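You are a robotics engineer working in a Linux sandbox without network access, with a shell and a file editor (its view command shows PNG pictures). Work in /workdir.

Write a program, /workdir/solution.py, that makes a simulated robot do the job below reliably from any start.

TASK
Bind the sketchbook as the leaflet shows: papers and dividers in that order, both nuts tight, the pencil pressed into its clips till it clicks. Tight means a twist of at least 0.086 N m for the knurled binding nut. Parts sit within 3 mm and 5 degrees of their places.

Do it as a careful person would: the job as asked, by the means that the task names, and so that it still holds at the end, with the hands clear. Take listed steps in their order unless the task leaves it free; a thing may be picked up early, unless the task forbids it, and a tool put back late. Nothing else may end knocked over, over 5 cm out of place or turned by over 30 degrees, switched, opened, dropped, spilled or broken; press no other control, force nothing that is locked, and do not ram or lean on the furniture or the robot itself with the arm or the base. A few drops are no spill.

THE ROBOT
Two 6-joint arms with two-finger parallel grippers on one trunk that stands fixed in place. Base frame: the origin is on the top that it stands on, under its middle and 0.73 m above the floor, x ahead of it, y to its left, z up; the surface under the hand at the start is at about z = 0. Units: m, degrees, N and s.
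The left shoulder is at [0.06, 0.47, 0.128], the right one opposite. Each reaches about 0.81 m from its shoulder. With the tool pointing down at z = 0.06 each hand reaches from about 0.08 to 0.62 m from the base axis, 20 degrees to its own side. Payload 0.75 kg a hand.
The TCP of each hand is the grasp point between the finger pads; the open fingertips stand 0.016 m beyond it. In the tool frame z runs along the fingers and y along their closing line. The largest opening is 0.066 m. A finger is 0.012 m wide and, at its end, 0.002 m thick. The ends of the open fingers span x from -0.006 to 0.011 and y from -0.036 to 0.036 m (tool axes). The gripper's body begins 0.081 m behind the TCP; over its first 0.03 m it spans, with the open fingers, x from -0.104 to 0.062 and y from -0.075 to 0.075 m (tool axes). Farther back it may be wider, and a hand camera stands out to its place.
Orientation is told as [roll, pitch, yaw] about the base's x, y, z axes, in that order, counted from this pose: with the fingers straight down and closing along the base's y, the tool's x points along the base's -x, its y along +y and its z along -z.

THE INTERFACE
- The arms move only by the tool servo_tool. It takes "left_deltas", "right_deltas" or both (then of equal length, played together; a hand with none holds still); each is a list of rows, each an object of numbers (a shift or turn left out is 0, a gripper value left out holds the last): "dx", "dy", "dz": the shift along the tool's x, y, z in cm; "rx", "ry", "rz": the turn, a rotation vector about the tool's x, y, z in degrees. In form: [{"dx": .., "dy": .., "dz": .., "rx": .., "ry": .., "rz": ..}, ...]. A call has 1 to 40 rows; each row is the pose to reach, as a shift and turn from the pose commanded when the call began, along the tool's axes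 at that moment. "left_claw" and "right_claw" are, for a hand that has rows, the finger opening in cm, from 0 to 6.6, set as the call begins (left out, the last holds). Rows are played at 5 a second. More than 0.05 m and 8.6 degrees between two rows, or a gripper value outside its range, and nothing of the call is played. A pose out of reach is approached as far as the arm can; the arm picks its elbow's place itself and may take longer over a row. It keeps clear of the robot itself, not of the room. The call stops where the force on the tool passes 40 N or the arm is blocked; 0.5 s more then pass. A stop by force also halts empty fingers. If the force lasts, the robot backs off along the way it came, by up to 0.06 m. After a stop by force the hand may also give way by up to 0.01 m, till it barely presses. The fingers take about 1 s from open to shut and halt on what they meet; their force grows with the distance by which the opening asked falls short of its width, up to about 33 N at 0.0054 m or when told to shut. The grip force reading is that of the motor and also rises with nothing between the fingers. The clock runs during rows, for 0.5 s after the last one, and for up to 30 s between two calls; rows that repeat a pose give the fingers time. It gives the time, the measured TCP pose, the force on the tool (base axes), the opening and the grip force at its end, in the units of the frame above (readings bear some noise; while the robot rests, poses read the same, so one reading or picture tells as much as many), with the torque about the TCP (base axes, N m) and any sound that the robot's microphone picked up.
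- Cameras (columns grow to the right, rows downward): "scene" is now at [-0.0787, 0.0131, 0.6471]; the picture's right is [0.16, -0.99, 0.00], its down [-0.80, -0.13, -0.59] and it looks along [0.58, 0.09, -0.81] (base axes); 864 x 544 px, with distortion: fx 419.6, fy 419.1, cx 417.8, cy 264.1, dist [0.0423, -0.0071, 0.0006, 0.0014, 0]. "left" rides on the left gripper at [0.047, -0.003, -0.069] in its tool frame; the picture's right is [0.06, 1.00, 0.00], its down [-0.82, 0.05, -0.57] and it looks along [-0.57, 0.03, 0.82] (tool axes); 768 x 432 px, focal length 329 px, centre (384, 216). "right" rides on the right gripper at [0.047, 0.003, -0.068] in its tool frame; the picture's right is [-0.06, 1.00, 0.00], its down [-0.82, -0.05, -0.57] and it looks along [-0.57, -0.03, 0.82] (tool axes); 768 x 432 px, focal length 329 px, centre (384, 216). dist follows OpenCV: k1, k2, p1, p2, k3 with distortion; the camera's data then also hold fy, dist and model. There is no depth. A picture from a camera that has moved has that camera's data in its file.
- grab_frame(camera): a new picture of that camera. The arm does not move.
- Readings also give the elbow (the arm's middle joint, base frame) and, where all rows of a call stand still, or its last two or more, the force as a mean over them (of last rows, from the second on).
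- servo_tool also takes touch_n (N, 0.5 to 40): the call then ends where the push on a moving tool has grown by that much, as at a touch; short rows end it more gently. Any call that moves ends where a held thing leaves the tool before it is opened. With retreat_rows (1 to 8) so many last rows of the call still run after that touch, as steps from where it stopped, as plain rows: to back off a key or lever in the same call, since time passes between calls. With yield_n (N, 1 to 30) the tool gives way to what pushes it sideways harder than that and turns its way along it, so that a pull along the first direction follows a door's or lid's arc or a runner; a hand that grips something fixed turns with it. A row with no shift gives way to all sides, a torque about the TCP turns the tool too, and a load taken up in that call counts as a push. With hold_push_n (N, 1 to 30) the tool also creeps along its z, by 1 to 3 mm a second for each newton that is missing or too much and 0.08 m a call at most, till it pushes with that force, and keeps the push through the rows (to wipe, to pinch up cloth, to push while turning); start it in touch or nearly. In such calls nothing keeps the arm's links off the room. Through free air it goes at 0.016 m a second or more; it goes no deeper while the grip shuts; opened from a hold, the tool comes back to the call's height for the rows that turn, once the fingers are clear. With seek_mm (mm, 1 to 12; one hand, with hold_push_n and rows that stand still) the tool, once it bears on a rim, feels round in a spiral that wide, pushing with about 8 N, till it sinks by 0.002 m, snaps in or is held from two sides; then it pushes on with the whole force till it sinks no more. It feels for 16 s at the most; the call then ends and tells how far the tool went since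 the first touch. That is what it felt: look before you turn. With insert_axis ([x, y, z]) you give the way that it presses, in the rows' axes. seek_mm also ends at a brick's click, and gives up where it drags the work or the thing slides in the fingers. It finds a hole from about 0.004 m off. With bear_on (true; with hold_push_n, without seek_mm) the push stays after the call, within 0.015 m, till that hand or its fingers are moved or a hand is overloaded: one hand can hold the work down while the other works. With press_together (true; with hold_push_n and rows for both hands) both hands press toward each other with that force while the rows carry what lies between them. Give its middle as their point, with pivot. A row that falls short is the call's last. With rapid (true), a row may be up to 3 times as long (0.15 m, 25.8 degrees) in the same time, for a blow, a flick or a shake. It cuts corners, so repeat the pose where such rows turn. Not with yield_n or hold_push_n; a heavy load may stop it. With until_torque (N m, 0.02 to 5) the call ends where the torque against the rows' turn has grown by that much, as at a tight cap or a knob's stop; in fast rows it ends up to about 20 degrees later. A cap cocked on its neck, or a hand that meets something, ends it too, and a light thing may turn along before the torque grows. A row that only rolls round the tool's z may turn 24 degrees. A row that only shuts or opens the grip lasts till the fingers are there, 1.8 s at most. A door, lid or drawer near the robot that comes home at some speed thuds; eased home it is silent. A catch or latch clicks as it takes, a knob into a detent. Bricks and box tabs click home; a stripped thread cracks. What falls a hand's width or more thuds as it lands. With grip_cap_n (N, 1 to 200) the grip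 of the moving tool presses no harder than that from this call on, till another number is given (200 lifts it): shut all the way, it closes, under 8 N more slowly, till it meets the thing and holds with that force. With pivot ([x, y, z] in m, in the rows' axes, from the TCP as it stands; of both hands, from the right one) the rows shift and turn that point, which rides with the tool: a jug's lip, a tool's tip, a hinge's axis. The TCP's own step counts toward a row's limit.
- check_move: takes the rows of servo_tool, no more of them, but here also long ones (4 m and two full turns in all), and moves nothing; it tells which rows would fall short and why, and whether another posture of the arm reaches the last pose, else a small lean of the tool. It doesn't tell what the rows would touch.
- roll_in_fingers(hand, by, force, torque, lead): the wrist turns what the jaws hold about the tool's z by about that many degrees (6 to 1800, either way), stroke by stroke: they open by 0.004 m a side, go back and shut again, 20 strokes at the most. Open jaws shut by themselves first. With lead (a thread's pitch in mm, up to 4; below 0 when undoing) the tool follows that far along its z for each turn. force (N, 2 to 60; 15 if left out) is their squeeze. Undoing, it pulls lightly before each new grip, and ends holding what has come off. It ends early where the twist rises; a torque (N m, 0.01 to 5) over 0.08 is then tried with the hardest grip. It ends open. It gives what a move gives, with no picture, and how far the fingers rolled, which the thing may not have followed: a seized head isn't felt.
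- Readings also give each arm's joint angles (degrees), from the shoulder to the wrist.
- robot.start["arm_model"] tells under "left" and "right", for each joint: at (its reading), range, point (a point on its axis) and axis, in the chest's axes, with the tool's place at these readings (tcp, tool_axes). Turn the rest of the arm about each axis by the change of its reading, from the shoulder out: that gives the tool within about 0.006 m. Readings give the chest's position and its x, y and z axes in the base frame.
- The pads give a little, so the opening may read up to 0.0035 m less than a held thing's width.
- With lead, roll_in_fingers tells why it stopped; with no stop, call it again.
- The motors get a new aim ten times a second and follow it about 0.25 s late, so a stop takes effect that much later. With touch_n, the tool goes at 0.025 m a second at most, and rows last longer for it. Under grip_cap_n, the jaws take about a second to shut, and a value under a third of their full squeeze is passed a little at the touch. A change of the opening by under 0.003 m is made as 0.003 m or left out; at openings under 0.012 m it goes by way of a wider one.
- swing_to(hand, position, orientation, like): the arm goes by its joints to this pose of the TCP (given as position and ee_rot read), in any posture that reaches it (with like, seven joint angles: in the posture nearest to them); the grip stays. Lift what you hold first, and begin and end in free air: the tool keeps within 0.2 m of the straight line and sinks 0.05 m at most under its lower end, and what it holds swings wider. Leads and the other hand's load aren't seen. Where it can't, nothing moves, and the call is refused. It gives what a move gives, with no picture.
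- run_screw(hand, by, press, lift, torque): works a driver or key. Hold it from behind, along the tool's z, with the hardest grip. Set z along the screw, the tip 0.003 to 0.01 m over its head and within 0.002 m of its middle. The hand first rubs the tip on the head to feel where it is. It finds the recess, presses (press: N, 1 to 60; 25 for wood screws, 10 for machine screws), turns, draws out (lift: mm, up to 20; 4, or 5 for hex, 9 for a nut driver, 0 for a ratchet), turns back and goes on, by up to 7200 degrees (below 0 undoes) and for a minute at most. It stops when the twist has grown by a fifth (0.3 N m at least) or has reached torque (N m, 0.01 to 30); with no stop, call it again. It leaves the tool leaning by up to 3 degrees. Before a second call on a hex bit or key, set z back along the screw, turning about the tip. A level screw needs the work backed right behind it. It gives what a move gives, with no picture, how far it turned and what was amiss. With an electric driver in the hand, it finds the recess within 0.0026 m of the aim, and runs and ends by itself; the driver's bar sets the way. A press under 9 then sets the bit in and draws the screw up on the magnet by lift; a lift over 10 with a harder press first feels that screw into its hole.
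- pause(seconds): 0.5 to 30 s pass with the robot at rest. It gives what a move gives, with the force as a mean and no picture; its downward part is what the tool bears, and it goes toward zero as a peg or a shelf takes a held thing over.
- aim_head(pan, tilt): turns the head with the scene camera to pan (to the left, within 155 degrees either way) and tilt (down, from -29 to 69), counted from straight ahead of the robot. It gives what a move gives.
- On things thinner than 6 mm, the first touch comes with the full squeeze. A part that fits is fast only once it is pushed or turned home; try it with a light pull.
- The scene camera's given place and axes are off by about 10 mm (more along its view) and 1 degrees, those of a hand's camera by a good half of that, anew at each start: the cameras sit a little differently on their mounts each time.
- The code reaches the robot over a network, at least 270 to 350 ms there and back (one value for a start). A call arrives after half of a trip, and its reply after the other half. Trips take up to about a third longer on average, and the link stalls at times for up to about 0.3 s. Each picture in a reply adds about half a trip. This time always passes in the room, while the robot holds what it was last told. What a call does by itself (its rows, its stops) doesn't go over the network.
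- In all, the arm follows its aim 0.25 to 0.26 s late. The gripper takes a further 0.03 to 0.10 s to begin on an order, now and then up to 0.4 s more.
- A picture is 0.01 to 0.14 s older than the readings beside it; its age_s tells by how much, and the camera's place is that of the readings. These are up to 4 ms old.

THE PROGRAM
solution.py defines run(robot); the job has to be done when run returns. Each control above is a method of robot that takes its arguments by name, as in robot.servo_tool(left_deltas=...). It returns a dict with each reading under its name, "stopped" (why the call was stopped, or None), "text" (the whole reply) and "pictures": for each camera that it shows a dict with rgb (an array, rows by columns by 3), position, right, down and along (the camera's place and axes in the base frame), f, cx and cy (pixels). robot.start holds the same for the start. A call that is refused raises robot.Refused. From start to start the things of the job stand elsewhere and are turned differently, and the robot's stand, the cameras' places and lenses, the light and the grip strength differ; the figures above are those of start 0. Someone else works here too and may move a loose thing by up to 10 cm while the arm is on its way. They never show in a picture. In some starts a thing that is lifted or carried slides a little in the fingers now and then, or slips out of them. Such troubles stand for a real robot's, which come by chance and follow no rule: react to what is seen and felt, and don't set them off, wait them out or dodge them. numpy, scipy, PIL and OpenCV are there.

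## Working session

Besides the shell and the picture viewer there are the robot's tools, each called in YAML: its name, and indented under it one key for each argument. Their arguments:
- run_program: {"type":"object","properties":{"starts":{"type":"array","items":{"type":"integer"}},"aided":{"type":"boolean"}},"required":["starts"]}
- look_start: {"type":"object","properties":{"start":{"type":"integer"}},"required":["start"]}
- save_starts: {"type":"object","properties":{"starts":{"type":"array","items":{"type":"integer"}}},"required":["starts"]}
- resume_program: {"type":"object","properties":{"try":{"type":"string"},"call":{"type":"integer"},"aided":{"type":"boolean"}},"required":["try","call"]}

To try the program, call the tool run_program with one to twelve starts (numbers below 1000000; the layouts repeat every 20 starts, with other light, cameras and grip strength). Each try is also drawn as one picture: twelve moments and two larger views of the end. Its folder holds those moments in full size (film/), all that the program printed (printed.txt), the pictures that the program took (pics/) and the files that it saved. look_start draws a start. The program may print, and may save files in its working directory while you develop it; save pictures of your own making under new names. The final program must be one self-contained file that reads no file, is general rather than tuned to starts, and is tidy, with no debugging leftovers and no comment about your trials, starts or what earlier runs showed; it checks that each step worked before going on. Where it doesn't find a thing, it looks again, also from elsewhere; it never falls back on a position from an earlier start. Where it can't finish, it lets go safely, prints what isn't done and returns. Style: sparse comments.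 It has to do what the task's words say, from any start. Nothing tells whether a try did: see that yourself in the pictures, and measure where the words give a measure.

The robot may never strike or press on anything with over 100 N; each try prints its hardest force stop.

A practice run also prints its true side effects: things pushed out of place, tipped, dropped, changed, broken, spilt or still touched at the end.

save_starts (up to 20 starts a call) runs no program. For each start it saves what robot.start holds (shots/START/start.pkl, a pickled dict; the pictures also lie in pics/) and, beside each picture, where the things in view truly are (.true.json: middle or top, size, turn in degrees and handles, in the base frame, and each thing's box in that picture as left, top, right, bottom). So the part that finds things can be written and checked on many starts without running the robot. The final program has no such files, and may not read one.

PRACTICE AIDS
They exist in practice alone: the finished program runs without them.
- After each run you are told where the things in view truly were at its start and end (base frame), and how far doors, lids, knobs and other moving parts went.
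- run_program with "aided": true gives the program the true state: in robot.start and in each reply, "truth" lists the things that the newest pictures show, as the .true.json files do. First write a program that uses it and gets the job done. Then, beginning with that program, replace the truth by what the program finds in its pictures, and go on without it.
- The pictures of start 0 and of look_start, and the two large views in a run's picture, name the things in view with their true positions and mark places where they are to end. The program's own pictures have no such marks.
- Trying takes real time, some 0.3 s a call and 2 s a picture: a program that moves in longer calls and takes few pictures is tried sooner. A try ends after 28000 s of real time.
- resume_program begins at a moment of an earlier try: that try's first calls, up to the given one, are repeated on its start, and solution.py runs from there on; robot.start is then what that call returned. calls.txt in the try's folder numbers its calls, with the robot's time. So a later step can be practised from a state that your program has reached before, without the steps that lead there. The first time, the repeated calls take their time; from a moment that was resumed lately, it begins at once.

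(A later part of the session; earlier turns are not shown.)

```bash
cd /workdir; tail -1 runs/039_start6/log.txt; tail -1 runs/039_start11/log.txt; cut -c1-200 runs/039_start11/log.txt | sed -n '14,200p'
```

```text
wall Tue Dec 29 09:57:14 2026 Tue Dec 29 10:25:17 2026
wall Tue Dec 29 09:57:14 2026 Tue Dec 29 10:05:42 2026
  89  1.1m #11 book 0.94 0.82 [-0.59 -0.79 -1.28 -0.47 0.79 0.36] [0.12 0.30 0.04 -3.79 -0.97 -0.00]
  92  1.2m #12 book 0.92 0.93 [0.22 -1.11 -0.02 0.49 0.76 -0.33] [-0.37 0.17 0.10 -4.19 -1.28 -0.35]
  92  1.2m #12 arms differ [15.0 10.7 0.00 0.00 0.00 0.68]
 103  1.3m #12 leaflet 498.00
 103  1.3m #13 spot back cover 0.82 [232.5 37.5 4.00] -92.00
 103  1.3m #13 scene shift [4.98 1.27 0.00]
 103  1.3m #13 MARK laying out the back cover call 47
 103  1.3m #13 spot white block 0.78 [335.0 332.5 34.0] -88.00
 110  1.4m #13 white block 0.90 1.00 1.00 True [1.82 0.00] [-17.2 4.47 -1.35 0.47 0.33 1.52] 26.00
 113  1.4m #14 white block 0.75 1.00 1.00 True [1.08 0.01] [-0.13 -0.68 -1.36 0.44 0.30 -0.11] 26.00
 120  1.5m #15 at [-0.44 -0.13 -0.16 -0.15 0.18 -0.04]
 122  1.5m #15   seized white block 55.20 16.90
 128  1.6m #15   held 1.00 [-0.39 0.16 1.02 0.27 0.31 0.66]
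 128  1.6m #16   posts [0.97 0.97] 0.83 [0.44 1.01 0.82 -0.15 0.15 -0.20]
 133  1.6m #17   lined [0.21 0.59 3.37 0.21 0.23 4.52]
 136  1.7m #17   held 1.00 [0.02 -0.00 0.08 0.02 0.20 -0.01]
 136  1.7m #18   seen [-0.17 0.19 -2.51 -0.17 -0.16 -2.87]
 140  1.8m #18   lowered [-0.54 -0.14 -44.1 -0.54 0.02 -44.2]
 148  1.8m #18   lies 0.94 [1.00 1.00] [-0.99 0.24 1.22 -0.99 0.83 0.81]
 148  1.8m #19 MARK stacking the white block call 70
 148  1.9m #19 spot red divider 0.83 [260.0 -250.0 28.0] -104.00
 158  2.0m #19 red divider 0.95 0.99 0.99 True [1.07 0.02] [5.30 -0.62 0.17 -0.32 -0.18 2.35] 26.00
 160  2.0m #20 red divider 0.97 0.99 0.99 True [1.10 0.01] [-0.39 0.61 0.26 -0.31 -0.16 0.01] 26.00
 170  2.1m #21 at [-0.30 0.41 0.60 -0.14 0.30 -0.12]
 171  2.1m #21   seized red divider 55.70 5.00
 177  2.3m #21   held 0.99 [-0.94 -0.23 0.08 0.19 0.03 -0.28]
 177  2.3m #22   posts [0.62 0.98] 0.86 [0.81 -0.89 0.40 0.42 -0.46 0.56]
 182  2.4m #23   lined [-0.47 0.07 6.00 -0.48 0.32 5.14]
 185  2.4m #23   held 1.00 [0.04 0.02 -0.13 0.44 0.09 -0.01]
 185  2.4m #24   seen [-0.39 0.01 0.46 -0.39 0.11 0.55]
 189  2.5m #24   held 0.98 [-0.11 -0.03 -0.09 0.01 -0.07 0.00]
 189  2.5m #25   posts [0.60 0.96] 0.86 [0.26 -0.11 0.23 0.39 -0.69 0.01]
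 194  2.6m #26   lined [-1.01 0.19 4.99 -1.01 0.06 4.03]
 198  2.8m #26   held 0.98 [0.08 -0.03 -2.33 4.95 -0.04 -0.05]
 198  2.8m #27   seen [-0.56 -0.07 -0.03 -0.56 -0.10 0.14]
 203  2.9m #27   held 0.98 [-0.09 -0.06 -0.09 -0.01 -0.04 0.01]
 203  2.9m #28   posts [0.61 0.93] 0.78 [0.32 0.70 -0.37 0.60 -0.49 -0.06]
 213  3.1m #29   lined [-0.63 0.14 4.65 -0.64 0.17 3.15]
 215  3.1m #29   held 0.99 [0.05 0.01 0.11 0.23 0.40 0.05]
 215  3.1m #30   seen [-0.51 0.10 0.08 -0.51 0.11 -0.06]
 220  3.3m #30   held 0.98 [-0.02 -0.04 -0.09 0.13 -0.01 0.02]
 220  3.3m #31   posts [0.61 0.95] 0.82 [0.70 0.20 -0.33 0.49 -0.55 0.01]
 225  3.4m #32   lined [-1.06 0.68 8.50 -1.07 0.79 7.29]
 228  3.5m #32   held 0.97 [0.30 -0.57 -0.38 4.47 3.13 0.20]
 228  3.5m #33   seen [0.17 0.44 -7.51 -0.06 0.49 -0.34]
 232  3.6m #33   held 0.99 [-0.11 0.04 -0.03 0.34 0.27 -0.15]
 232  3.6m #34   posts [0.59 0.95] 0.86 [1.04 1.07 -0.29 0.57 -0.56 0.17]
 252  4.0m #35   lined [-0.98 0.54 9.29 -0.99 1.01 7.99]
 256  4.2m #35   held 0.90 [-2.21 -0.76 -4.48 9.51 -0.48 -1.10]
 256  4.2m #36 PRINT stacking the red divider: the red divider is not in the fingers
 279  4.6m #36   lies 0.93 [0.00 0.00] [0.95 0.70 -1.02 0.95 -0.05 -0.95]
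 290  4.8m #37 leaflet 502.00
 290  4.8m #38 spot red divider 0.83 [260.0 -247.5 28.0] -104.00
 297  4.8m #38 red divider 0.96 1.00 1.00 True [1.06 0.02] [7.12 -1.98 0.19 -0.36 -0.13 2.57] 26.00
 299  4.9m #39 red divider 0.96 0.99 0.99 True [1.12 0.01] [-0.42 0.84 0.17 -0.22 -0.23 0.09] 26.00
 309  5.0m #40 at [0.49 -0.39 0.46 0.20 -0.35 -0.11]
 310  5.0m #40   seized red divider 55.70 4.70
 316  5.2m #40   held 0.98 [-0.85 0.60 0.15 0.23 0.06 0.21]
 316  5.2m #41   posts [0.63 0.97] 0.89 [0.94 0.46 0.28 0.42 -0.69 -0.17]
 324  5.4m #42   lined [-1.09 0.43 7.70 -1.10 0.32 6.31]
 328  5.5m #42   held 0.95 [-0.55 -0.04 -0.23 0.55 0.02 0.07]
 328  5.5m #43   seen [0.54 -0.34 -8.56 0.53 -0.57 -6.93]
 332  5.6m #43   lowered [0.26 -0.15 -35.6 0.26 -0.20 -35.1]
 340  5.7m #43   lies 0.95 [0.97 1.00] [1.20 0.67 1.04 1.20 0.54 1.21]
 340  5.7m #44 MARK stacking the red divider call 179
 340  5.7m #44 spot brown block 0.64 [422.5 335.0 34.0] -88.00
 350  5.8m #44 brown block 0.92 1.00 1.00 True [1.73 0.01] [-17.9 6.87 -1.33 0.54 0.36 1.61] 26.00
 352  5.9m #45 brown block 0.94 1.00 1.00 True [1.14 0.01] [-0.16 -0.77 -1.19 0.43 0.40 -0.10] 26.00
 360  5.9m #46 at [0.36 -0.64 0.06 -0.08 -0.04 0.10]
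 362  6.0m #46   seized brown block 55.20 17.20
 368  6.1m #46   held 1.00 [-0.24 -0.28 1.24 0.29 0.40 -0.12]
 368  6.1m #47   posts [0.92 0.95] 0.90 [1.41 2.03 0.37 -0.28 -0.48 -0.61]
 376  6.3m #48   lined [0.45 0.39 3.02 0.45 -0.19 4.11]
 378  6.3m #48   held 1.00 [0.11 -0.01 0.69 -0.20 1.56 0.06]
 378  6.3m #49   seen [-0.13 0.12 -2.49 -0.18 -0.57 -5.73]
 382  6.5m #49   lowered [-0.32 0.24 -33.7 -0.32 0.06 -34.3]
 389  6.6m #49   lies 0.96 [0.99 0.99] [-0.81 0.72 1.16 -0.81 0.84 0.70]
 389  6.6m #50 MARK stacking the brown block call 205
 389  6.6m #50 spot yellow divider 0.78 [175.0 -227.5 28.0] -104.00
 397  6.7m #50 yellow divider 0.74 0.72 0.72 True [0.02 0.01] [-2.32 -41.5 1.23 0.03 -0.14 2.30] 26.00
 400  6.7m #51 yellow divider 0.56 0.99 1.00 True [1.21 0.01] [6.32 40.0 0.92 -0.16 -0.25 0.06] 26.00
 402  6.7m #52 yellow divider 0.71 0.71 0.71 True [0.01 0.01] [-7.10 -43.0 1.27 0.05 0.32 0.00] 26.00
 405  6.8m #53 yellow divider 0.55 0.99 0.99 True [1.20 0.01] [6.92 43.1 0.85 -0.10 -0.22 0.06] 26.00
 405  6.8m #54 PRINT stacking the yellow divider: the yellow divider does not lie still
 426  7.0m #54 leaflet 502.00
 426  7.0m #55 spot yellow divider 0.78 [175.0 -227.5 28.0] -104.00
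 433  7.1m #55 yellow divider 0.73 0.71 0.71 True [0.01 0.01] [-2.87 -43.8 1.03 -0.15 -0.75 2.34] 26.00
 436  7.1m #56 yellow divider 0.53 0.55 0.55 True [0.02 0.02] [-11.4 -45.3 0.74 -0.02 -0.34 -0.01] 26.00
 439  7.1m #57 yellow divider 0.19 0.61 0.61 True [0.02 0.17] [9.18 46.3 1.11 -0.27 -0.25 -0.09] 26.00
 439  7.1m #58 PRINT stacking the yellow divider: the yellow divider is not where it was
 457  7.4m #58 leaflet 502.00
 457  7.4m #59 spot yellow divider 0.78 [175.0 -227.5 28.0] -104.00
 464  7.4m #59 yellow divider 0.73 0.72 0.72 True [0.01 0.01] [-2.68 -42.7 1.45 -0.03 -0.23 2.29] 26.00
 466  7.5m #60 yellow divider 0.55 0.99 0.99 True [1.18 0.01] [6.61 41.2 0.76 -0.14 -0.19 0.12] 26.00
 469  7.5m #61 yellow divider 0.70 0.71 0.71 True [0.01 0.02] [-7.56 -46.3 1.15 -0.17 -0.22 -0.13] 26.00
 472  7.5m #62 yellow divider 0.53 1.00 1.00 True [1.24 0.01] [7.42 46.1 0.64 -0.19 -0.21 0.08] 26.00
 472  7.5m #63 PRINT stacking the yellow divider: the yellow divider does not lie still
 491  7.8m #63 leaflet 502.00
 491  7.8m #64 spot yellow divider 0.78 [175.0 -227.5 28.0] -104.00
 497  7.8m #64 yellow divider 0.73 0.71 0.71 True [0.02 0.01] [-2.91 -43.8 1.14 -0.15 -0.78 2.30] 26.00
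 500  7.9m #65 yellow divider 0.54 0.97 0.97 True [1.26 0.01] [6.64 42.2 0.54 -0.15 -0.15 0.09] 26.00
 503  7.9m #66 yellow divider 0.72 0.71 0.71 True [0.01 0.01] [-6.96 -43.9 1.08 -0.15 -0.43 -0.06] 26.00
 505  7.9m #67 yellow divider 0.55 0.99 0.99 True [1.21 0.01] [7.15 44.0 0.72 -0.10 -0.24 0.05] 26.00
 505  7.9m #68 PRINT stacking the yellow divider: the yellow divider does not lie still
 524  8.1m #68 leaflet 502.00
 524  8.1m #69 spot yellow divider 0.78 [175.0 -227.5 28.0] -104.00
 531  8.2m #69 yellow divider 0.73 0.71 0.71 True [0.01 0.01] [-3.21 -44.7 1.21 -0.02 -0.12 2.28] 26.00
 533  8.2m #70 yellow divider 0.51 0.50 0.49 True [0.02 0.02] [-11.2 -44.9 0.76 -0.03 -0.18 0.11] 26.00
 536  8.3m #71 yellow divider 0.16 0.34 0.55 True [0.14 0.29] [11.8 42.1 -13.9 -0.29 -0.40 -0.20] 26.00
 536  8.3m #72 PRINT stacking the yellow divider: the yellow divider is not where it was
 555  8.5m #72 PRINT not done: stacking the yellow divider, stacking the black block, stacking the front cover, stacking the spine strip, fitting the left nut, fitting the right nut, running the left 
wall Tue Dec 29 09:57:14 2026 Tue Dec 29 10:05:42 2026
```

View /workdir/runs/039_start6/film.png

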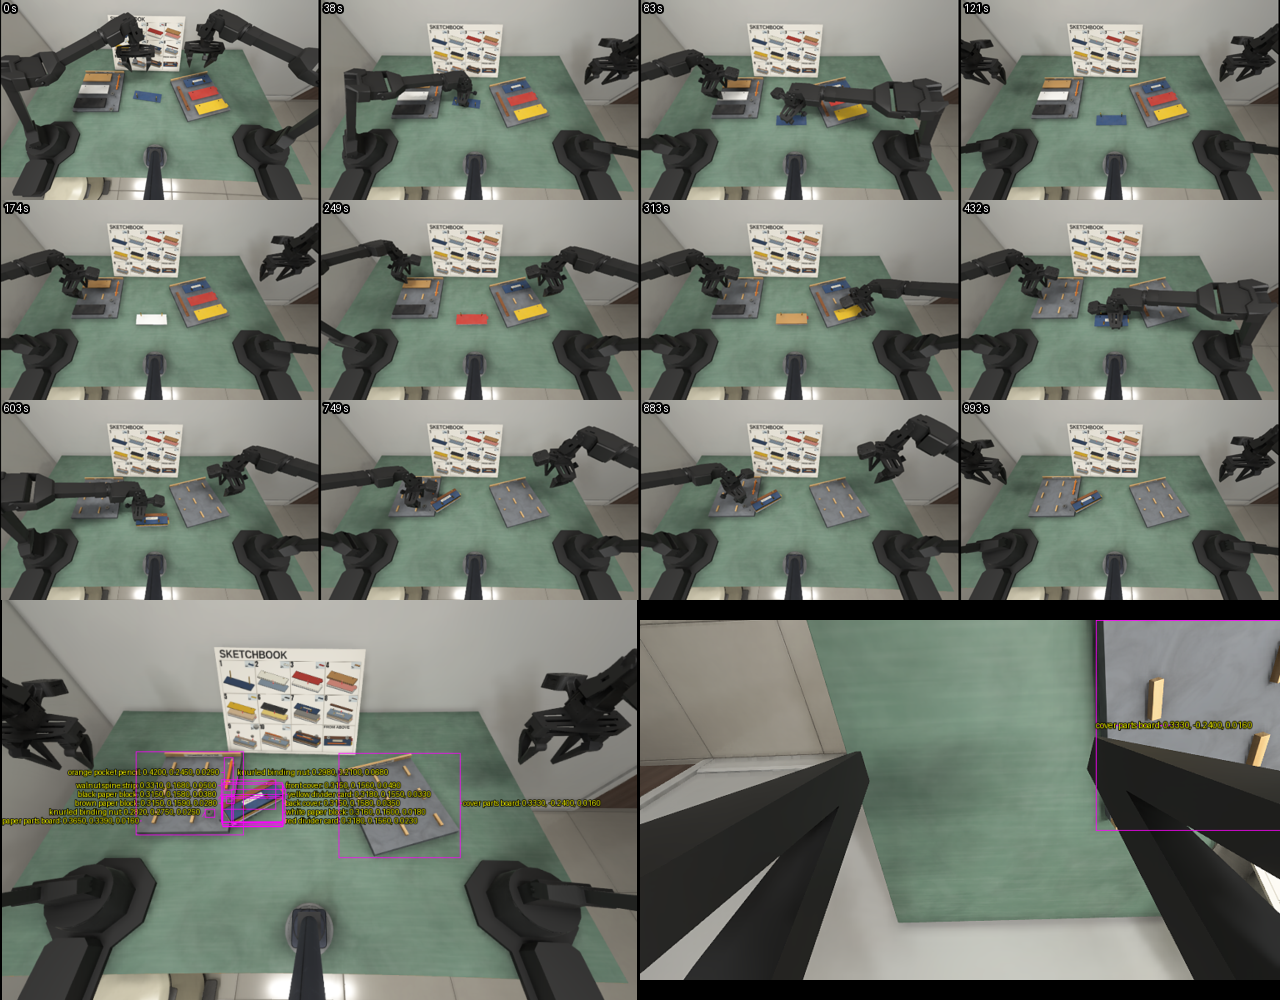

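```bash
cd /workdir && cut -c1-210 runs/039_start6/log.txt | grep -v "^ *[0-9]* *[0-9.]*m #[0-9]* *\(held\|at\|seized\|lowered\|spot\|book\)" | sed -n '8,150p'
```

```text
 129  1.5m #14 white block 0.66 1.00 1.00 True [1.26 0.01] [0.43 -0.55 2.32 0.63 -0.28 -0.03] 26.00
 148  1.8m #16   posts [0.97 0.96] 0.94 [0.55 -0.95 0.41 -0.10 0.02 -0.61]
 154  1.8m #17   lined [0.24 0.25 2.83 0.23 0.40 4.25]
 156  1.9m #18   seen [-0.56 -0.32 -3.11 -0.56 -0.14 -3.88]
 169  2.1m #18   lies 0.94 [0.99 1.00] [0.03 0.52 1.36 0.03 0.29 0.66]
 169  2.1m #19 MARK stacking the white block call 75
 179  2.2m #19 red divider 0.97 1.00 1.00 True [1.85 0.02] [-8.59 -0.38 0.96 -0.28 -0.16 -2.54] 26.00
 182  2.3m #20 red divider 0.98 1.00 1.00 True [1.46 0.02] [0.51 0.48 1.08 -0.28 -0.12 0.10] 26.00
 200  2.6m #22   posts [0.95 0.95] 0.92 [0.59 -0.94 0.40 0.13 0.02 0.47]
 216  2.9m #23   lined [-0.99 0.25 7.11 -1.00 0.97 5.59]
 218  2.9m #24   seen [-0.59 0.32 -0.52 -0.59 1.01 0.28]
 223  3.1m #25   posts [0.96 0.98] 0.93 [0.10 0.03 -0.04 -0.02 -0.01 -0.07]
 227  3.1m #26   lined [-0.22 0.40 3.42 -0.23 0.10 2.51]
 229  3.2m #27   seen [0.41 0.27 -3.61 0.41 -0.24 -3.27]
 242  3.4m #27   lies 0.96 [0.99 1.00] [0.91 -0.05 0.68 0.91 -0.26 1.25]
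 242  3.4m #28 MARK stacking the red divider call 115
 250  3.5m #28 brown block 0.96 1.00 1.00 True [1.45 0.03] [4.66 -0.78 2.54 0.70 -0.11 -2.69] 26.00
 252  3.5m #29 brown block 0.96 1.00 1.00 True [1.26 0.02] [0.72 -0.47 2.40 0.64 -0.12 0.08] 26.00
 270  3.8m #31   posts [0.97 0.94] 0.88 [-0.30 0.16 0.72 0.12 0.30 -0.59]
 278  3.9m #32   lined [0.84 0.54 4.54 0.83 0.59 6.01]
 280  4.0m #33   seen [-0.78 -0.02 -4.40 -0.78 0.28 -5.50]
 292  4.2m #33   lies 0.97 [0.99 0.99] [-0.94 -0.35 1.13 -0.94 0.31 0.33]
 292  4.2m #34 MARK stacking the brown block call 142
 299  4.3m #34 yellow divider 0.91 1.00 1.00 True [1.98 0.02] [-7.28 1.71 1.10 -0.29 -0.19 -2.57] 26.00
 302  4.3m #35 yellow divider 0.96 1.00 1.00 True [1.59 0.02] [0.37 0.67 1.22 -0.24 0.01 0.09] 26.00
 322  4.6m #37   posts [0.95 0.98] 0.89 [0.83 -0.86 0.69 0.18 0.16 0.59]
 326  4.7m #38   lined [-0.40 0.29 5.65 -0.41 0.48 4.26]
 328  4.9m #39   seen [0.73 0.16 -8.16 0.46 0.16 -0.55]
 333  5.1m #40   posts [0.96 0.92] 0.91 [-0.40 0.02 -0.30 0.05 0.21 -0.02]
 337  5.2m #41   lined [-0.16 0.29 3.81 -0.16 0.48 3.11]
 340  5.3m #42   seen [0.37 -0.23 -7.72 0.33 -0.26 -4.65]
 351  5.7m #42   lies 0.98 [0.93 1.00] [0.97 -1.23 0.55 0.97 -1.26 0.96]
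 351  5.7m #43 MARK stacking the yellow divider call 174
 358  5.8m #43 black block 0.76 0.99 0.99 True [1.02 0.04] [8.73 4.10 2.73 0.69 -0.24 -2.59] 26.00
 361  5.8m #44 black block 0.63 0.97 0.97 True [0.81 0.03] [0.20 -0.62 2.42 0.61 -0.20 -0.07] 26.00
 382  6.1m #46   posts [0.94 0.86] 0.88 [-0.80 0.45 0.85 0.11 0.67 -0.24]
 389  6.2m #47   lined [0.62 0.28 4.05 0.61 -0.15 4.90]
 391  6.2m #48   seen [1.36 0.15 -2.88 1.35 -0.25 -3.54]
 402  6.6m #48   lies 0.90 [0.99 0.87] [-1.73 -0.27 0.96 -1.73 0.01 0.19]
 402  6.6m #49 MARK stacking the black block call 202
 410  6.7m #49 front cover 0.91 1.00 1.00 True [1.82 0.01] [-8.25 -2.48 0.89 -0.18 -0.28 -2.58] 26.00
 412  6.7m #50 front cover 0.92 0.96 0.96 True [1.30 0.03] [0.27 0.43 0.87 -0.25 -0.17 0.04] 26.00
 431  7.0m #52   posts [0.98 0.96] 0.81 [0.50 -0.09 0.33 0.30 -0.50 0.65]
 436  7.0m #53   lined [-0.26 0.58 3.75 -0.26 0.17 3.25]
 438  7.1m #54   seen [0.48 -0.21 -6.49 0.47 -0.47 -5.08]
 448  7.5m #54   lies 0.94 [0.99 0.98] [0.83 0.48 0.27 0.83 -0.21 0.32]
 448  7.5m #55 MARK stacking the front cover call 227
 454  7.6m #55 spine strip 0.93 1.00 1.00 True [1.19 1.19] [-4.30 -0.47 -0.33 0.52 -0.73 -0.51] 26.00
 456  7.7m #56 spine strip 0.94 0.93 0.94 True [1.12 1.12] [2.53 0.93 -0.46 0.49 0.24 0.05] 26.00
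 473  7.9m #58   posts [0.66 0.99] 0.89 [0.17 -0.20 0.60 -0.12 -0.14 -0.44]
 479  8.1m #59   lined [-0.65 0.65 6.97 -0.66 0.59 6.14]
 484  8.6m #60   seen [-2.67 0.49 -2.21 -2.68 0.59 -4.01]
 494  9.2m #60   lies 0.94 [0.76 0.99] [1.83 0.69 -0.62 1.82 -0.17 -1.80]
 494  9.2m #61 MARK stacking the spine strip call 252
 523  9.7m #65 sightings 0.88[224.2 228.1 26.5] 0.62[321.3 238.5 26.5] 0.62[324.7 237.3 28.9] 0.61[228.0 227.3 28.9] 0.57[345.3 239.9 10.9] 0.38[526.0 143.8 28.3] 0.37[228.7 -19.6 10.9] 0.36[474.3 199.0 28.3]
 532  9.8m #65   inspect 0.19 [226.0 199.9 10.3] 90.00 180.00
 538  9.9m #66   inspect 0.20 [230.2 197.8 10.3] 90.00 -90.00
 545 10.0m #67   inspect 0.72 [322.4 236.3 26.5] 0.00 0.00
 552 10.1m #68   inspect 0.59 [322.4 236.3 26.5] 0.00 0.00
 552 10.1m #69   grip [-45.0 0.00] 0.00 0.00
 558 10.1m #69   take 0.61 0.74 [0.54 -0.27 -0.02 0.04 -0.01 0.31]
 582 10.4m #70   nut held 0.98 [0.14 0.19 10.4] 0.93
 582 10.4m #71   posts [0.99 0.84] 0.80 [-0.09 -1.36 0.30 0.49 0.01 -0.63]
 590 10.6m #72   sunk [-0.06 -0.45 -3.82]
 602 12.2m #72   down False [-0.61 -10.8 -7.41] None
 608 13.1m #72   nut held 1.00 [-0.10 0.18 10.3] 4.56
 608 13.1m #73   posts [0.00 0.77] 0.48 [-0.71 -8.88 1.00 -0.01 -0.09 -0.00]
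 608 13.1m #74 PRINT fitting the left nut: the posts are not where they were
 612 13.9m #74 STOP stopped in row 14 (left hand): the force on the tool passed its limit at 46 N (the readings are from after the stop); the commanded pose is now the measured one
 628 17.9m #74   nut on 0.04 0.47 [226.5 69.0 54.5]
 651 18.3m #79 sightings 0.61[284.4 268.7 26.5] 0.55[358.6 203.5 28.9] 0.53[303.4 272.9 10.9] 0.45[340.2 128.4 10.3] 0.44[363.5 125.4 10.9] 0.44[329.1 206.9 28.9] 0.42[328.8 206.8 28.9] 0.42[497.8 218.6 10.3]
 660 18.4m #79   inspect 0.73 [284.4 266.5 26.5] 0.00 0.00
 667 18.5m #80   inspect 0.62 [284.4 266.5 26.5] 0.00 0.00
 667 18.5m #81   grip [-45.0 0.00] 0.00 0.00
 673 18.6m #81   take 0.58 0.80 [0.39 0.58 0.09 0.01 -0.03 -1.43]
 696 19.5m #82   nut held 0.96 [-0.35 0.15 9.75] 0.62
 696 19.5m #83   posts [0.00 0.00] 0.35 [4.34 -2.64 -0.13 0.05 0.00 -0.01]
 696 19.5m #84 PRINT fitting the left nut: the posts are not where they were
 718 20.8m #84   nut on 0.02 0.43 [233.0 68.7 52.8]
 740 21.2m #89 sightings 0.61[283.8 268.4 26.5] 0.55[355.0 201.1 28.9] 0.50[303.6 273.5 10.9] 0.46[337.4 126.3 10.3] 0.46[356.1 125.0 10.3] 0.40[497.5 218.3 10.3] 0.38[325.5 206.2 28.9] 0.38[516.0 145.7 28.3]
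 749 21.3m #89   inspect 0.77 [283.8 267.3 26.5] 0.00 0.00
 756 21.4m #90   inspect 0.64 [283.8 267.3 26.5] 0.00 0.00
 756 21.4m #91   grip [-45.0 0.00] 0.00 0.00
 761 21.5m #91   take 0.64 0.82 [0.90 -0.35 0.14 0.02 -0.03 -0.72]
 784 22.5m #92   nut held 0.98 [-0.27 0.17 9.76] 1.14
 784 22.5m #93   posts [0.00 0.00] 0.38 [7.92 1.05 -0.69 -0.09 -0.00 0.46]
 784 22.5m #94 PRINT fitting the left nut: the posts are not where they were
 806 23.5m #94   nut on 0.02 0.47 [230.6 62.2 52.3]
 830 23.9m #99 sightings 0.57[283.7 267.2 26.5] 0.56[356.3 200.8 28.9] 0.48[303.4 272.1 10.9] 0.46[334.1 124.2 10.3] 0.43[350.4 125.6 10.3] 0.42[497.9 218.6 10.3] 0.39[325.9 204.1 28.9] 0.38[526.2 143.7 28.3]
 838 24.0m #99   inspect 0.75 [283.7 266.1 26.5] 0.00 0.00
 845 24.1m #100   inspect 0.62 [283.7 266.1 26.5] 0.00 0.00
 845 24.1m #101   grip [-45.0 0.00] 0.00 0.00
 851 24.2m #101   take 0.60 0.79 [0.80 -0.22 0.05 0.03 -0.04 -1.33]
 870 25.0m #102   nut held 0.88 [-0.60 0.24 10.1] 0.85
 870 25.0m #103   posts [0.00 0.00] 0.37 [6.63 -12.8 -0.09 -0.05 0.07 0.01]
 870 25.0m #104 PRINT fitting the left nut: the posts are not where they were
 892 25.8m #104   nut on 0.03 0.42 [229.3 66.1 54.4]
 915 26.2m #109 sightings 0.60[283.5 267.8 26.5] 0.54[355.4 200.3 28.9] 0.51[303.4 272.6 10.9] 0.48[331.4 121.9 10.3] 0.42[497.1 218.3 10.3] 0.38[325.1 205.1 28.9] 0.38[321.8 160.4 10.3] 0.37[526.7 143.6 28.3]
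 923 26.3m #109   inspect 0.75 [283.5 265.6 26.5] 0.00 0.00
 930 26.4m #110   inspect 0.65 [283.5 266.3 26.5] 0.00 0.00
 930 26.4m #111   grip [-45.0 0.00] 0.00 0.00
 936 26.5m #111   take 0.61 0.79 [0.73 -0.28 0.21 0.03 -0.00 -0.18]
 966 27.2m #112   nut held 0.96 [-0.82 0.11 9.48] 0.10
 966 27.2m #113   posts [0.00 0.00] 0.35 [5.26 5.33 -0.71 0.26 0.04 -0.40]
 966 27.2m #114 PRINT fitting the left nut: the posts are not where they were
 993 28.0m #114 PRINT not done: fitting the left nut, fitting the right nut, running the left nut down, running the right nut down, tightening the left nut, tightening the right nut, clipping the pencil in
wall Tue Dec 29 09:57:14 2026 Tue Dec 29 10:25:17 2026
```

```bash
cd /workdir && cat dev/show.py dev/lib.py; cat src/c_parts.py src/b_view.py
```

```text
exec(open('/workdir/dev/lib.py').read())
run=glob.glob('/workdir/runs/'+sys.argv[1]+'*')[0]; S=views(run); ims=[]
r=R_(); r.start=pickle.load(open('/workdir/shots/0/start.pkl','rb')); j=Bench(r); j.leaves=[s.leaf for _,s in steps(j)[1:8]]; L={l.name:l for l in j.leaves}
for k in sys.argv[4:]:
    d=S[int(k)]; v=unkeep(d); items=[]
    if 'leaf' in d: items=[(L[d['leaf']].shape,d['T'])]
    elif 'n' in d:
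        b=Book(); b.leaves+=j.leaves[:d['n']-1]; b.nuts=d.get('nuts',{}); items=[(b.shape,d['T'])]
    elif 'shape' in d: items=[(eval(d['shape']),T) for T in np.reshape(d['T'],(-1,4,4))]
    im=cv2.resize(draw(v,items),(768,432)); cv2.putText(im,k+' '+d['tag'],(4,16),0,0.6,(0,255,255),2); ims.append(im)
mont(ims,int(sys.argv[2]),sc=float(sys.argv[3]))
import pickle,glob,sys,time,os
open('/tmp/all.py','w').write(''.join(open(f).read() for f in sorted(glob.glob('/workdir/src/*.py')))); exec(compile(open('/tmp/all.py').read(),'/tmp/all.py','exec'))
np.set_printoptions(precision=2,suppress=True,linewidth=200)
class R_: pass
U6=np.r_[[1e3]*3,[1/DEG]*3]
def draw(view,items,gamma=0.75,scale=1):
    im=(np.clip(view.rgb[:,:,::-1]/255.,0,1)**gamma*255).astype(np.uint8).copy()
    im[view.free<0.5]=(im[view.free<0.5]*0.75).astype(np.uint8)
    im=cv2.resize(im,None,fx=scale,fy=scale,interpolation=cv2.INTER_CUBIC)
    for shape,T in items:
        r=shape(apply(inv(T),view.eye)); uv=(view.pixel(apply(T,r[:,:3]))+0.5)*scale-0.5
        for u in uv: cv2.circle(im,tuple(np.round(u*4).astype(int)),4,(255,0,255),-1,cv2.LINE_AA,2)
    return im
def mont(ims,nc,out='/workdir/v/a.png',sc=1):
    ims=list(ims)
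    while len(ims)%nc: ims.append(ims[0]*0)
    m=np.vstack([np.hstack(ims[i:i+nc]) for i in range(0,len(ims),nc)])
    cv2.imwrite(out,cv2.resize(m,None,fx=sc,fy=sc,interpolation=cv2.INTER_AREA))
def plot(series,w=480,h=320,title=''):
    im=np.full((h,w,3),255,np.uint8); X=np.concatenate([np.asarray(s[0],float) for s in series]); Y=np.concatenate([np.asarray(s[1],float) for s in series])
    x0,x1,y0,y1=X.min(),X.max()+1e-9,Y.min(),Y.max()+1e-9
    for k,(x,y) in enumerate(series):
        c=[(200,0,0),(0,0,200),(0,150,0),(0,0,0),(200,0,200)][k%5]
        P=np.c_[40+(np.asarray(x)-x0)/(x1-x0)*(w-50),h-20-(np.asarray(y)-y0)/(y1-y0)*(h-40)].astype(np.int32)
        cv2.polylines(im,[P],False,c,1,cv2.LINE_AA)
        for p in P: cv2.circle(im,tuple(int(v) for v in p),2,c,-1)
    for t,p in (('%.2f'%y1,(0,24)),('%.2f'%y0,(0,h-22)),('%.2f'%x0,(40,h-4)),('%.2f'%x1,(w-50,h-4)),(title,(w//2,12))): cv2.putText(im,t,p,0,0.4,(0,0,0))
    return im
def log(*a): print(*a)
def keep(*a,**k): pass
def views(run=None): return pickle.load(open((run or last())+'/views.pkl','rb'))
def unkeep(d):
    if 'png' in d: d=dict(d,rgb=cv2.imdecode(d['png'],-1),free=cv2.imdecode(d['free'],-1))
    v=View(dict(rgb=d['rgb'],f=d['f'][0],fy=d['f'][1],cx=d['c'][0]+.5,cy=d['c'][1]+.5,dist=d.get('dist',np.zeros(5))),d['pose']); v.free=d['free'].astype('f4'); return v
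def crop(v,items,at,scale=6,size=(384,384),gamma=0.75):
    u=np.round(v.pixel(at)).astype(int); w,h=size[0]//scale,size[1]//scale; x0,y0=u[0]-w//2,u[1]-h//2
    im=(np.clip(v.rgb[:,:,::-1]/255.,0,1)**gamma*255).astype(np.uint8); im=cv2.copyMakeBorder(im,400,400,400,400,0)
    x0=np.clip(x0,-399,v.rgb.shape[1]+399-w); y0=np.clip(y0,-399,v.rgb.shape[0]+399-h)
    im=cv2.resize(im[y0+400:y0+400+h,x0+400:x0+400+w],size,interpolation=cv2.INTER_CUBIC)
    for k,(shape,T) in enumerate(items):
        r=shape(apply(inv(T),v.eye)); uv=(v.pixel(apply(T,r[:,:3]))-[x0,y0]+0.5)*np.array(size)/[w,h]-0.5
        for p in uv: cv2.circle(im,tuple(np.round(p*4).astype(int)),5,[(255,0,255),(0,0,255),(255,255,0)][k%3],-1,cv2.LINE_AA,2)
    return im
def last(): return sorted(glob.glob('/workdir/runs/*'))[-1]
def mark(*a): pass


LENGTH, WIDTH = 160 * MM, 56 * MM
POSTS = np.array([[-55, 19.5, 0], [55, 19.5, 0]]) * MM
POST_TOP, POST_RADIUS, HOLE_RADIUS = 50 * MM, 2.55 * MM, 3 * MM
RISER = 26 * MM


def rectangle(length, width):
    return np.array([[-1, -1], [1, -1], [1, 1], [-1, 1]]) * [length / 2, width / 2]


def box(length, width, low, high):
    return np.array([[*corner, z] for corner in rectangle(length, width) for z in (low, high)])


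class Leaf:
    """A flat part. Its frame is in the middle of its underside, x toward the tabs, y toward the spine."""

    def __init__(self, name, colour, thick, squeeze, width=WIDTH, tab=False):
        self.name, self.colour, self.thick, self.squeeze, self.width, self.tab = name, colour, thick, squeeze, width, tab
        self.holes = POSTS * [1, width == WIDTH, 0]
        self.pose = None

    def outline(self, eye, rims=False):
        rows = prism(rectangle(LENGTH, self.width), 0, self.thick, eye, rims)
        return rows[rows[:, 0] < LENGTH / 2 - 0.1 * MM] if self.tab else rows

    def shape(self, eye):
        return np.vstack([self.outline(eye, True)] + [ring(h + EZ * self.thick, HOLE_RADIUS, 12) for h in self.holes])

    def corners(self):
        return box(LENGTH + 16 * MM * self.tab, self.width, 0, self.thick)


def post_outline(post, base, eye):
    profile = [(POST_RADIUS, base + MM), (POST_RADIUS, POST_TOP - 1.5 * MM), (1.5 * MM, POST_TOP)]
    rows = lathe(post, profile, eye, 1.2 * MM)
    return rows[rows[:, 2] > base + 1.01 * MM]


def stands_out(view, spots, radius):
    """How much the colour at these spots differs from that round them, on average."""
    spots = spots[view.shows(spots)]
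    if not len(spots):
        return 0.0
    inner, outer = (sample(view.tone, view.pixel(spots[:, None] + ring(0, k * radius, 10)[:, :3])) for k in (0.5, 1.9))
    return float(np.linalg.norm(inner - np.median(outer, 1, keepdims=True), axis=2).mean())


def fit_leaf(view, leaf, guess, room, shape=None):
    rough = fit(view, leaf.outline, guess, room, (20, 12, 6), leaf.colour)
    return fit(view, shape or leaf.shape, rough.pose, room, (6, 3.5, 2.5, 2.5), prior=guess)


def find_leaf(view, leaf, near, half, turn):
    """The best match for a leaf that lies level at the height of near, within half and turn of it."""
    yaws = yaw_of(near) + np.arange(-turn, turn + 1, 3) * DEG
    score, top = find_bar(view, leaf.colour, (LENGTH, leaf.width), near[:3, 3] + EZ * leaf.thick, (half, half), yaws)
    return score, shifted(top, -EZ * leaf.thick)


class Book:
    """The back cover and what is stacked on it."""

    def __init__(self):
        self.leaves = [Leaf('back cover', 'blue', 4 * MM, 20)]
        self.nuts = {}
        self.pose = None

    @property
    def height(self):
        return sum(leaf.thick for leaf in self.leaves)

    @property
    def bare(self):
        return [k for k in (0, 1) if k not in self.nuts]

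    def seat(self, leaf):
        """Where a leaf lies, or is to lie, in the book's frame."""
        below = self.leaves[:self.leaves.index(leaf)] if leaf in self.leaves else self.leaves
        return frame(POSTS[0] - leaf.holes[0] + EZ * sum(other.thick for other in below))

    @property
    def top(self):
        return [leaf for leaf in self.leaves if leaf.width == WIDTH][-1]

    def face(self):
        """The part of the top leaf that the strip leaves in sight, and its place in the book's frame."""
        top, covered = self.top, self.leaves[-1].width % WIDTH
        return Leaf(top.name, top.colour, top.thick, 0, WIDTH - covered, top.tab), shifted(self.seat(top), -EY * covered / 2)

    def covers(self, pts, margin=0.0):
        return np.all(np.abs(apply(inv(self.pose), pts)[..., :2]) < [LENGTH / 2 + margin, WIDTH / 2 + margin], -1)

    def posts(self, eye):
        return np.vstack([np.zeros((0, 9))] + [post_outline(POSTS[k], max(self.height, 20 * MM), eye) for k in self.bare])

    def shape(self, eye):
        seats = [(leaf, self.seat(leaf)[:3, 3]) for leaf in self.leaves[self.leaves.index(self.top):]]
        parts = [(leaf.outline(eye - at, True), at) for leaf, at in seats] + [(NUT_FACE, POSTS[k] + EZ * z) for k, z in self.nuts.items()]
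        return np.vstack([rows + np.r_[at, np.zeros(6)] for rows, at in parts] + [self.posts(eye)])

    def fit(self, view, guess, room):
        face, seat = self.face()
        rough = fit(view, face.outline, guess @ seat, room, (20, 12, 6), face.colour)
        return fit(view, self.shape, rough.pose @ inv(seat), room, (9, 6, 3.5, 2.5, 2.5), prior=guess)

    def find_posts(self, view, near, half=14 * MM):
        """Matches the outlines of the posts against the brass in the picture: their scores from 0 to 1 and the pose."""
        steps = np.arange(-half, half + 1e-6, 0.5 * MM)
        shifts = np.stack(np.broadcast_arrays(steps[:, None], steps[None], 0.0), -1).reshape(-1, 1, 3)
        scores = []
        for k, post in enumerate(POSTS):
            rows = post_outline(post, max(self.height, 37 * MM), apply(inv(near), view.eye))
            inner, outer = (view.pixel(apply(near, rows[:, :3] + d * rows[:, 6:] + shifts)) for d in (-0.9 * MM, 1.2 * MM))
            shown = sample(view.free, inner) * sample(view.free, outer)
            brass = view.likeness('brass')
            match = (shown * sample(brass, inner) * (1 - sample(brass, outer))).sum(1) * (k in self.bare)
            scores.append((match / np.maximum(shown.sum(1), 0.6 * len(rows))).reshape(len(steps), -1))
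        row = np.argmax(cv2.blur(scores[0], (1, 2)).max(1) + cv2.blur(scores[1], (1, 2)).max(1))
        best, ys = [score[row].max() for score in scores], [steps[np.argmax(score[row])] for score in scores]
        if min(best) < 0.2:
            ys = [ys[np.argmax(best)]] * 2
        yaw = (ys[1] - ys[0]) / (POSTS[1, 0] - POSTS[0, 0])
        return best, near @ flat([steps[row] + yaw * POSTS[0, 1], np.mean(ys), 0], yaw)

    def fit_posts(self, view, guess, room):
        rough = fit(view, self.posts, guess, room, (5, 3), 'brass')
        return fit(view, self.shape, rough.pose, room, (3, 2.5, 2), prior=guess)

# Colours are log(R/G), log(B/G) and log brightness, with the table top as the reference.
TABLE = np.array([-0.19, -0.11, 0.0])
HUES = {'blue': (-0.28, 0.35), 'brown': (0.26, -0.46), 'orange': (0.52, -0.60), 'red': (0.93, -0.10),
        'yellow': (0.17, -1.10), 'walnut': (0.36, -0.28), 'brass': (0.14, -0.85), 'table': (-0.19, -0.11)}
GAMMA = 2.2


def sample(img, uv):
    shape = uv.shape[:-1]
    uv = uv.astype(np.float32).reshape(shape[0], -1, 2)
    out = cv2.remap(img, uv, None, cv2.INTER_LINEAR, borderMode=cv2.BORDER_REPLICATE)
    return out.reshape(shape + img.shape[2:])


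def step(x, width):
    return 0.5 + 0.5 * np.tanh(x / width)


def given_pose(pic):
    return frame(pic['position'], Rotation.from_matrix(np.c_[pic['right'], pic['down'], pic['along']]).as_matrix())


class View:
    """A picture with the camera's pose and a mask of the pixels that nothing of the robot hides."""

    def __init__(self, pic, pose):
        self.rgb = pic['rgb'].astype(np.float32)
        self.pose = pose
        self.focal = np.array([pic['f'], pic.get('fy', pic['f'])])
        self.centre = np.array([pic['cx'], pic['cy']]) - 0.5
        self.dist = np.array(pic.get('dist', np.zeros(5)), float)
        self.free = np.zeros(self.rgb.shape[:2], np.float32)
        self.free[3:-3, 3:-3] = 1
        log = np.log(cv2.GaussianBlur(self.rgb, (0, 0), 1.0) + 6)
        tone = np.dstack([log[..., 0] - log[..., 1], log[..., 2] - log[..., 1], log.mean(2)])
        few = tone[::3, ::3].reshape(-1, 3)
        green = few[(few[:, 0] < -0.09) & (few[:, 1] < -0.02) & (few[:, 1] > -0.3) & (few[:, 2] > 3.9)]
        table = np.median(green, 0) if len(green) > 300 else TABLE + [0, 0, 4.8]
        self.tone = (tone - table + TABLE).astype(np.float32)
        self.maps = {}

    @property
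    def eye(self):
        return self.pose[:3, 3]

    def pixel(self, pts):
        c = (np.asarray(pts, float) - self.eye) @ self.pose[:3, :3]
        xy = np.clip(c[..., :2] / np.maximum(c[..., 2:], 1e-3), -2.5, 2.5)
        if self.dist.any():
            k1, k2, p1, p2, k3 = self.dist
            x, y = xy[..., 0], xy[..., 1]
            r2 = x * x + y * y
            near = np.minimum(r2, 2.5)
            k = 1 + near * (k1 + near * (k2 + near * k3))
            xy = np.stack([x * k + 2 * p1 * x * y + p2 * (r2 + 2 * x * x), y * k + p1 * (r2 + 2 * y * y) + 2 * p2 * x * y], -1)
        return xy * self.focal + self.centre

    def hide(self, pts, margin=3, flat=False):
        """Masks the convex hull of these points, or of these pixels if flat."""
        uv = pts if flat else self.pixel(pts)
        hull = cv2.convexHull(np.round(uv).astype(np.int32))
        cv2.fillConvexPoly(self.free, hull, 0)
        cv2.polylines(self.free, [hull], True, 0, 2 * margin + 1)

    def shows(self, pts):
        return sample(self.free, self.pixel(pts)) > 0.99

    def likeness(self, colour):
        if colour not in self.maps:
            a, b, light = self.tone.transpose(2, 0, 1)
            if colour in HUES:
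                size = np.hypot(*HUES[colour])
                ca, cb = np.array(HUES[colour]) / size
                along, across = (a * ca + b * cb) / size, np.abs(a * cb - b * ca)
                like = step(along - 0.55, 0.12) * step(1.8 - along, 0.2) * step(0.06 + 0.11 * size - across, 0.035)
            else:
                like = step(0.11 - np.hypot(a, b - 0.01), 0.03)
                if colour == 'white':
                    like = like * step(light - 0.2, 0.1)
                elif colour == 'black':
                    like = like * step(-0.62 - light, 0.12)
            self.maps[colour] = like.astype(np.float32)
        return self.maps[colour]

    def grain(self):
        """The direction of edges, as cosine and sine of twice its angle, and their strength from 0 to 1."""
        if 'grain' not in self.maps:
            log = np.log(cv2.GaussianBlur(self.rgb, (0, 0), 0.8) + 12)
            log = 2 * log - log.mean(2, keepdims=True)
            gx, gy = (cv2.Sobel(log, -1, *order, scale=1 / 8) for order in ((1, 0), (0, 1)))
            grain = np.dstack([(gx * gx - gy * gy).sum(2), 2 * (gx * gy).sum(2), (gx * gx + gy * gy).sum(2)])
            grain = cv2.GaussianBlur(grain, (0, 0), 0.8)
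            grain /= grain[..., 2:] + 4 * np.median(grain[self.free > 0, 2]) + 3e-4
            self.maps['grain'] = grain * self.free[..., None]
        return self.maps['grain']

    def ground(self, uv, z):
        """Where the ray through a pixel of an undistorted picture meets the level plane at z."""
        ray = self.pose[:3, :3] @ np.r_[(uv - self.centre) / self.focal, 1]
        return self.eye + ray * (z - self.eye[2]) / min(ray[2], -1e-3)

    def plan(self, img, middle, half, res):
        """The picture laid out on the level plane through middle: rows along y, columns along x."""
        xs, ys = (np.arange(-round(h / res), round(h / res) + 1) * res for h in half)
        grid = np.stack(np.broadcast_arrays(xs[None], ys[:, None], 0.0), -1) + middle
        uv = self.pixel(grid)
        return sample(img, uv), (sample(self.free, uv) > 0.99).astype(np.float32), grid

    def edges(self, img, uv, normal, reach, falling):
        """Offsets and strengths of the three clearest edges along each normal."""
        s = np.arange(-reach - 2.5, reach + 2.6, 0.5)
        at = uv[:, None] + s[None, :, None] * normal[:, None]
        side = (normal[:, ::-1] * [1, -1])[:, None]
        profile = sum(sample(img, at + t * side) for t in (-1.5, 0, 1.5)) / 3
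        if not falling:
            level = profile.mean(axis=(1, 2), keepdims=True) + 8
            profile = (profile / level) ** GAMMA * level / GAMMA
        slope = gaussian_filter1d(profile, 1.7, axis=1, order=1, mode='nearest') * 2
        slope = np.maximum(-slope, 0) if falling else np.linalg.norm(slope.reshape(*at.shape[:2], -1), axis=2)
        a, b, c = slope[:, 3:-5], slope[:, 4:-4], slope[:, 5:-3]
        peaks = np.where((b > a) & (b >= c) & (sample(self.free, at)[:, 4:-4] > 0.99), b, 0)
        offsets = s[4:-4] + 0.25 * (a - c) / np.minimum(a - 2 * b + c, -1e-9)
        best = np.argsort(-peaks, axis=1)[:, :3]
        return np.take_along_axis(offsets, best, 1), np.take_along_axis(peaks, best, 1)


def line(a, b, out, gauge=3 * MM):
    """Rows of point, tangent and outward direction along a straight edge."""
    a, b = np.array(a, float), np.array(b, float)
    n = max(2, int(norm(b - a) / gauge))
    t = (np.arange(n)[:, None] + 0.5) / n
    return np.hstack([a + t * (b - a), np.tile(np.r_[unit(b - a), out], (n, 1))])


def ring(centre, radius, n, start=0.0, sweep=2 * np.pi):
    t = start + (np.arange(n) + 0.5) / max(n, 1) * sweep
    out = np.c_[np.cos(t), np.sin(t), np.zeros(n)]
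    return np.hstack([centre + radius * out, np.cross(EZ, out), out])


def rod(a, b, radius, eye, gauge=2 * MM):
    a, b = np.array(a, float), np.array(b, float)
    side = unit(np.cross(b - a, eye - a))
    return np.vstack([line(a + s * radius * side, b + s * radius * side, s * side, gauge) for s in (1, -1)])


def lathe(centre, profile, eye, gauge):
    """The outline, seen from above, of an upright turned body; profile lists radius and height from the bottom up."""
    eye = eye - centre
    far, azimuth = max(norm(eye[:2]), 1e-6), np.arctan2(eye[1], eye[0])
    walls = list(zip(profile, profile[1:]))
    limits = [np.arccos(np.clip((r - (r - r1) / (z1 - z) * (eye[2] - z)) / far, -1, 1)) for (r, z), (r1, z1) in walls]
    rows = []
    for side in (1, -1):
        for ((r, z), (r1, z1)), limit in zip(walls, limits):
            out = np.array([np.cos(azimuth + side * limit), np.sin(azimuth + side * limit), 0])
            if 0 < limit < np.pi:
                rows.append(line(centre + r * out + EZ * z, centre + r1 * out + EZ * z1, out, gauge))
        for (r, z), a, b in zip(profile, [0] + limits, limits + [np.pi]):
            rows.append(ring(centre + EZ * z, r, max(0, round((b - a) * r / gauge * 2)), azimuth + side * a, side * (b - a)))
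    return np.vstack(rows)


def prism(corners, low, high, eye, rims=True):
    """The outline of an upright prism, with the top rims of the walls that face the eye."""
    edges = []
    for a, b in zip(corners, np.roll(corners, -1, axis=0)):
        out = unit(np.array([b[1] - a[1], a[0] - b[0], 0]))
        facing = out[:2] @ (eye[:2] - a)
        wall = facing * (high - low) / max(norm(eye - [*(a + b) / 2, high]) ** 2, 1e-9)
        edges.append(line([*a, low if facing > 0 else high], [*b, low if facing > 0 else high], out))
        if rims and wall > 0.012:
            edges.append(line([*a, high], [*b, high], out))
    return np.vstack(edges)


class Fit:
    def __init__(self, pose, info, hits, seen):
        self.pose, self.info, self.hits, self.seen = pose, info, hits, seen
        self.share = hits / max(seen, 1)


def fit(view, shape, pose, spread, reaches, colour=None, prior=None):
    """Moves a thing's pose till its edges lie on those of the picture or of a colour's region.

    spread gives the standard deviations of the prior pose: three shifts and three turns in base axes.
    """
    prior = pose if prior is None else prior
    stiff = np.diag(1 / np.asarray(spread, float) ** 2)
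    img, faint = (view.likeness(colour), 0.04) if colour else (view.rgb, 1.5)
    info, hits, seen = np.zeros((6, 6)), 0, 0
    for reach in reaches:
        rows = shape(apply(inv(pose), view.eye))
        rows = rows[view.shows(apply(pose, rows[:, :3]))] if len(rows) else rows
        if len(rows) < 4:
            return Fit(pose, info, 0, 0)
        pts = apply(pose, rows[:, :3])
        uv = view.pixel(pts)
        normal = unit(view.pixel(pts + 1e-4 * rows[:, 3:6] @ pose[:3, :3].T) - uv)[:, ::-1] * [1, -1]
        outward = view.pixel(pts + 1e-4 * rows[:, 6:9] @ pose[:3, :3].T) - uv
        normal *= np.where((normal * outward).sum(1) < 0, -1, 1)[:, None]
        offsets, strength = view.edges(img, uv, normal, reach, colour is not None)
        clear = strength > np.maximum(faint, 0.2 * strength[:, :1])
        for scale in np.array([0.6, 0.4, 0.25, 0.2]) * reach:
            pts = apply(pose, rows[:, :3])
            now = view.pixel(pts)
            miss = offsets - ((now - uv) * normal).sum(1)[:, None]
            pick = np.argmax(np.where(clear, np.sqrt(strength) / (1 + (miss / scale) ** 2), -1), 1)[:, None]
            miss, found, power = (np.take_along_axis(x, pick, 1)[:, 0] for x in (miss, clear, strength))
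            J = np.stack([((view.pixel(pts + 1e-5 * e) - now) * normal).sum(1) / 1e-5 for e in np.eye(3)], 1)
            J = np.hstack([J, np.cross(pts - pose[:3, 3], J)])
            w = found * np.minimum(1, power / (3 * faint)) / (1 + (miss / scale) ** 2) ** 2 / max(0.7, reach / 4) ** 2
            info = J.T @ (J * w[:, None])
            pose = nudged(pose, np.linalg.solve(info + stiff, J.T @ (w * miss) + stiff @ gap(pose, prior)))
        hits, seen = int((found & (np.abs(miss) < max(0.9, reach / 4))).sum()), len(rows)
    return Fit(pose, info, hits, seen)


def spread(across, height, tilt, yaw):
    return np.array([across * MM, across * MM, height * MM, tilt * DEG, tilt * DEG, yaw * DEG])


def find_bar(view, colour, size, middle, half, yaws, res=1.5 * MM, allowed=None):
    """Best match of a coloured rectangle on a level plane: its score from 0 to 1 and its pose."""
    length, width = size
    pad = length / 2 + 10 * MM
    like, free, grid = view.plan(view.likeness(colour), middle, np.add(half, pad), res)
    n = int(pad / res)
    y, x = np.mgrid[-n:n + 1, -n:n + 1] * res
    best = (0.0, flat(middle, yaws[0]))
    for yaw in yaws:
        u, v = x * np.cos(yaw) + y * np.sin(yaw), y * np.cos(yaw) - x * np.sin(yaw)
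        beyond = np.maximum(np.abs(u) - length / 2, np.abs(v) - width / 2)
        score = 1
        for band, value in (((beyond < 0) & (beyond > -9 * MM), like), ((beyond > MM) & (beyond < 8 * MM), 1 - like)):
            band = (band / band.sum()).astype(np.float32)
            shown = cv2.matchTemplate(free, band, cv2.TM_CCORR)
            score = score * cv2.matchTemplate(value * free, band, cv2.TM_CCORR) / np.maximum(shown, 0.45)
        places = grid[n:-n, n:-n]
        if allowed:
            score = score * allowed(places)
        k = np.unravel_index(np.argmax(score), score.shape)
        if score[k] > best[0]:
            best = (float(score[k]), flat(places[k], yaw))
    return best
```

```bash
cd /workdir && python dev/show.py 039_start11 3 0.62 50 51 52 22 24 33
```

```text
(no output)
```

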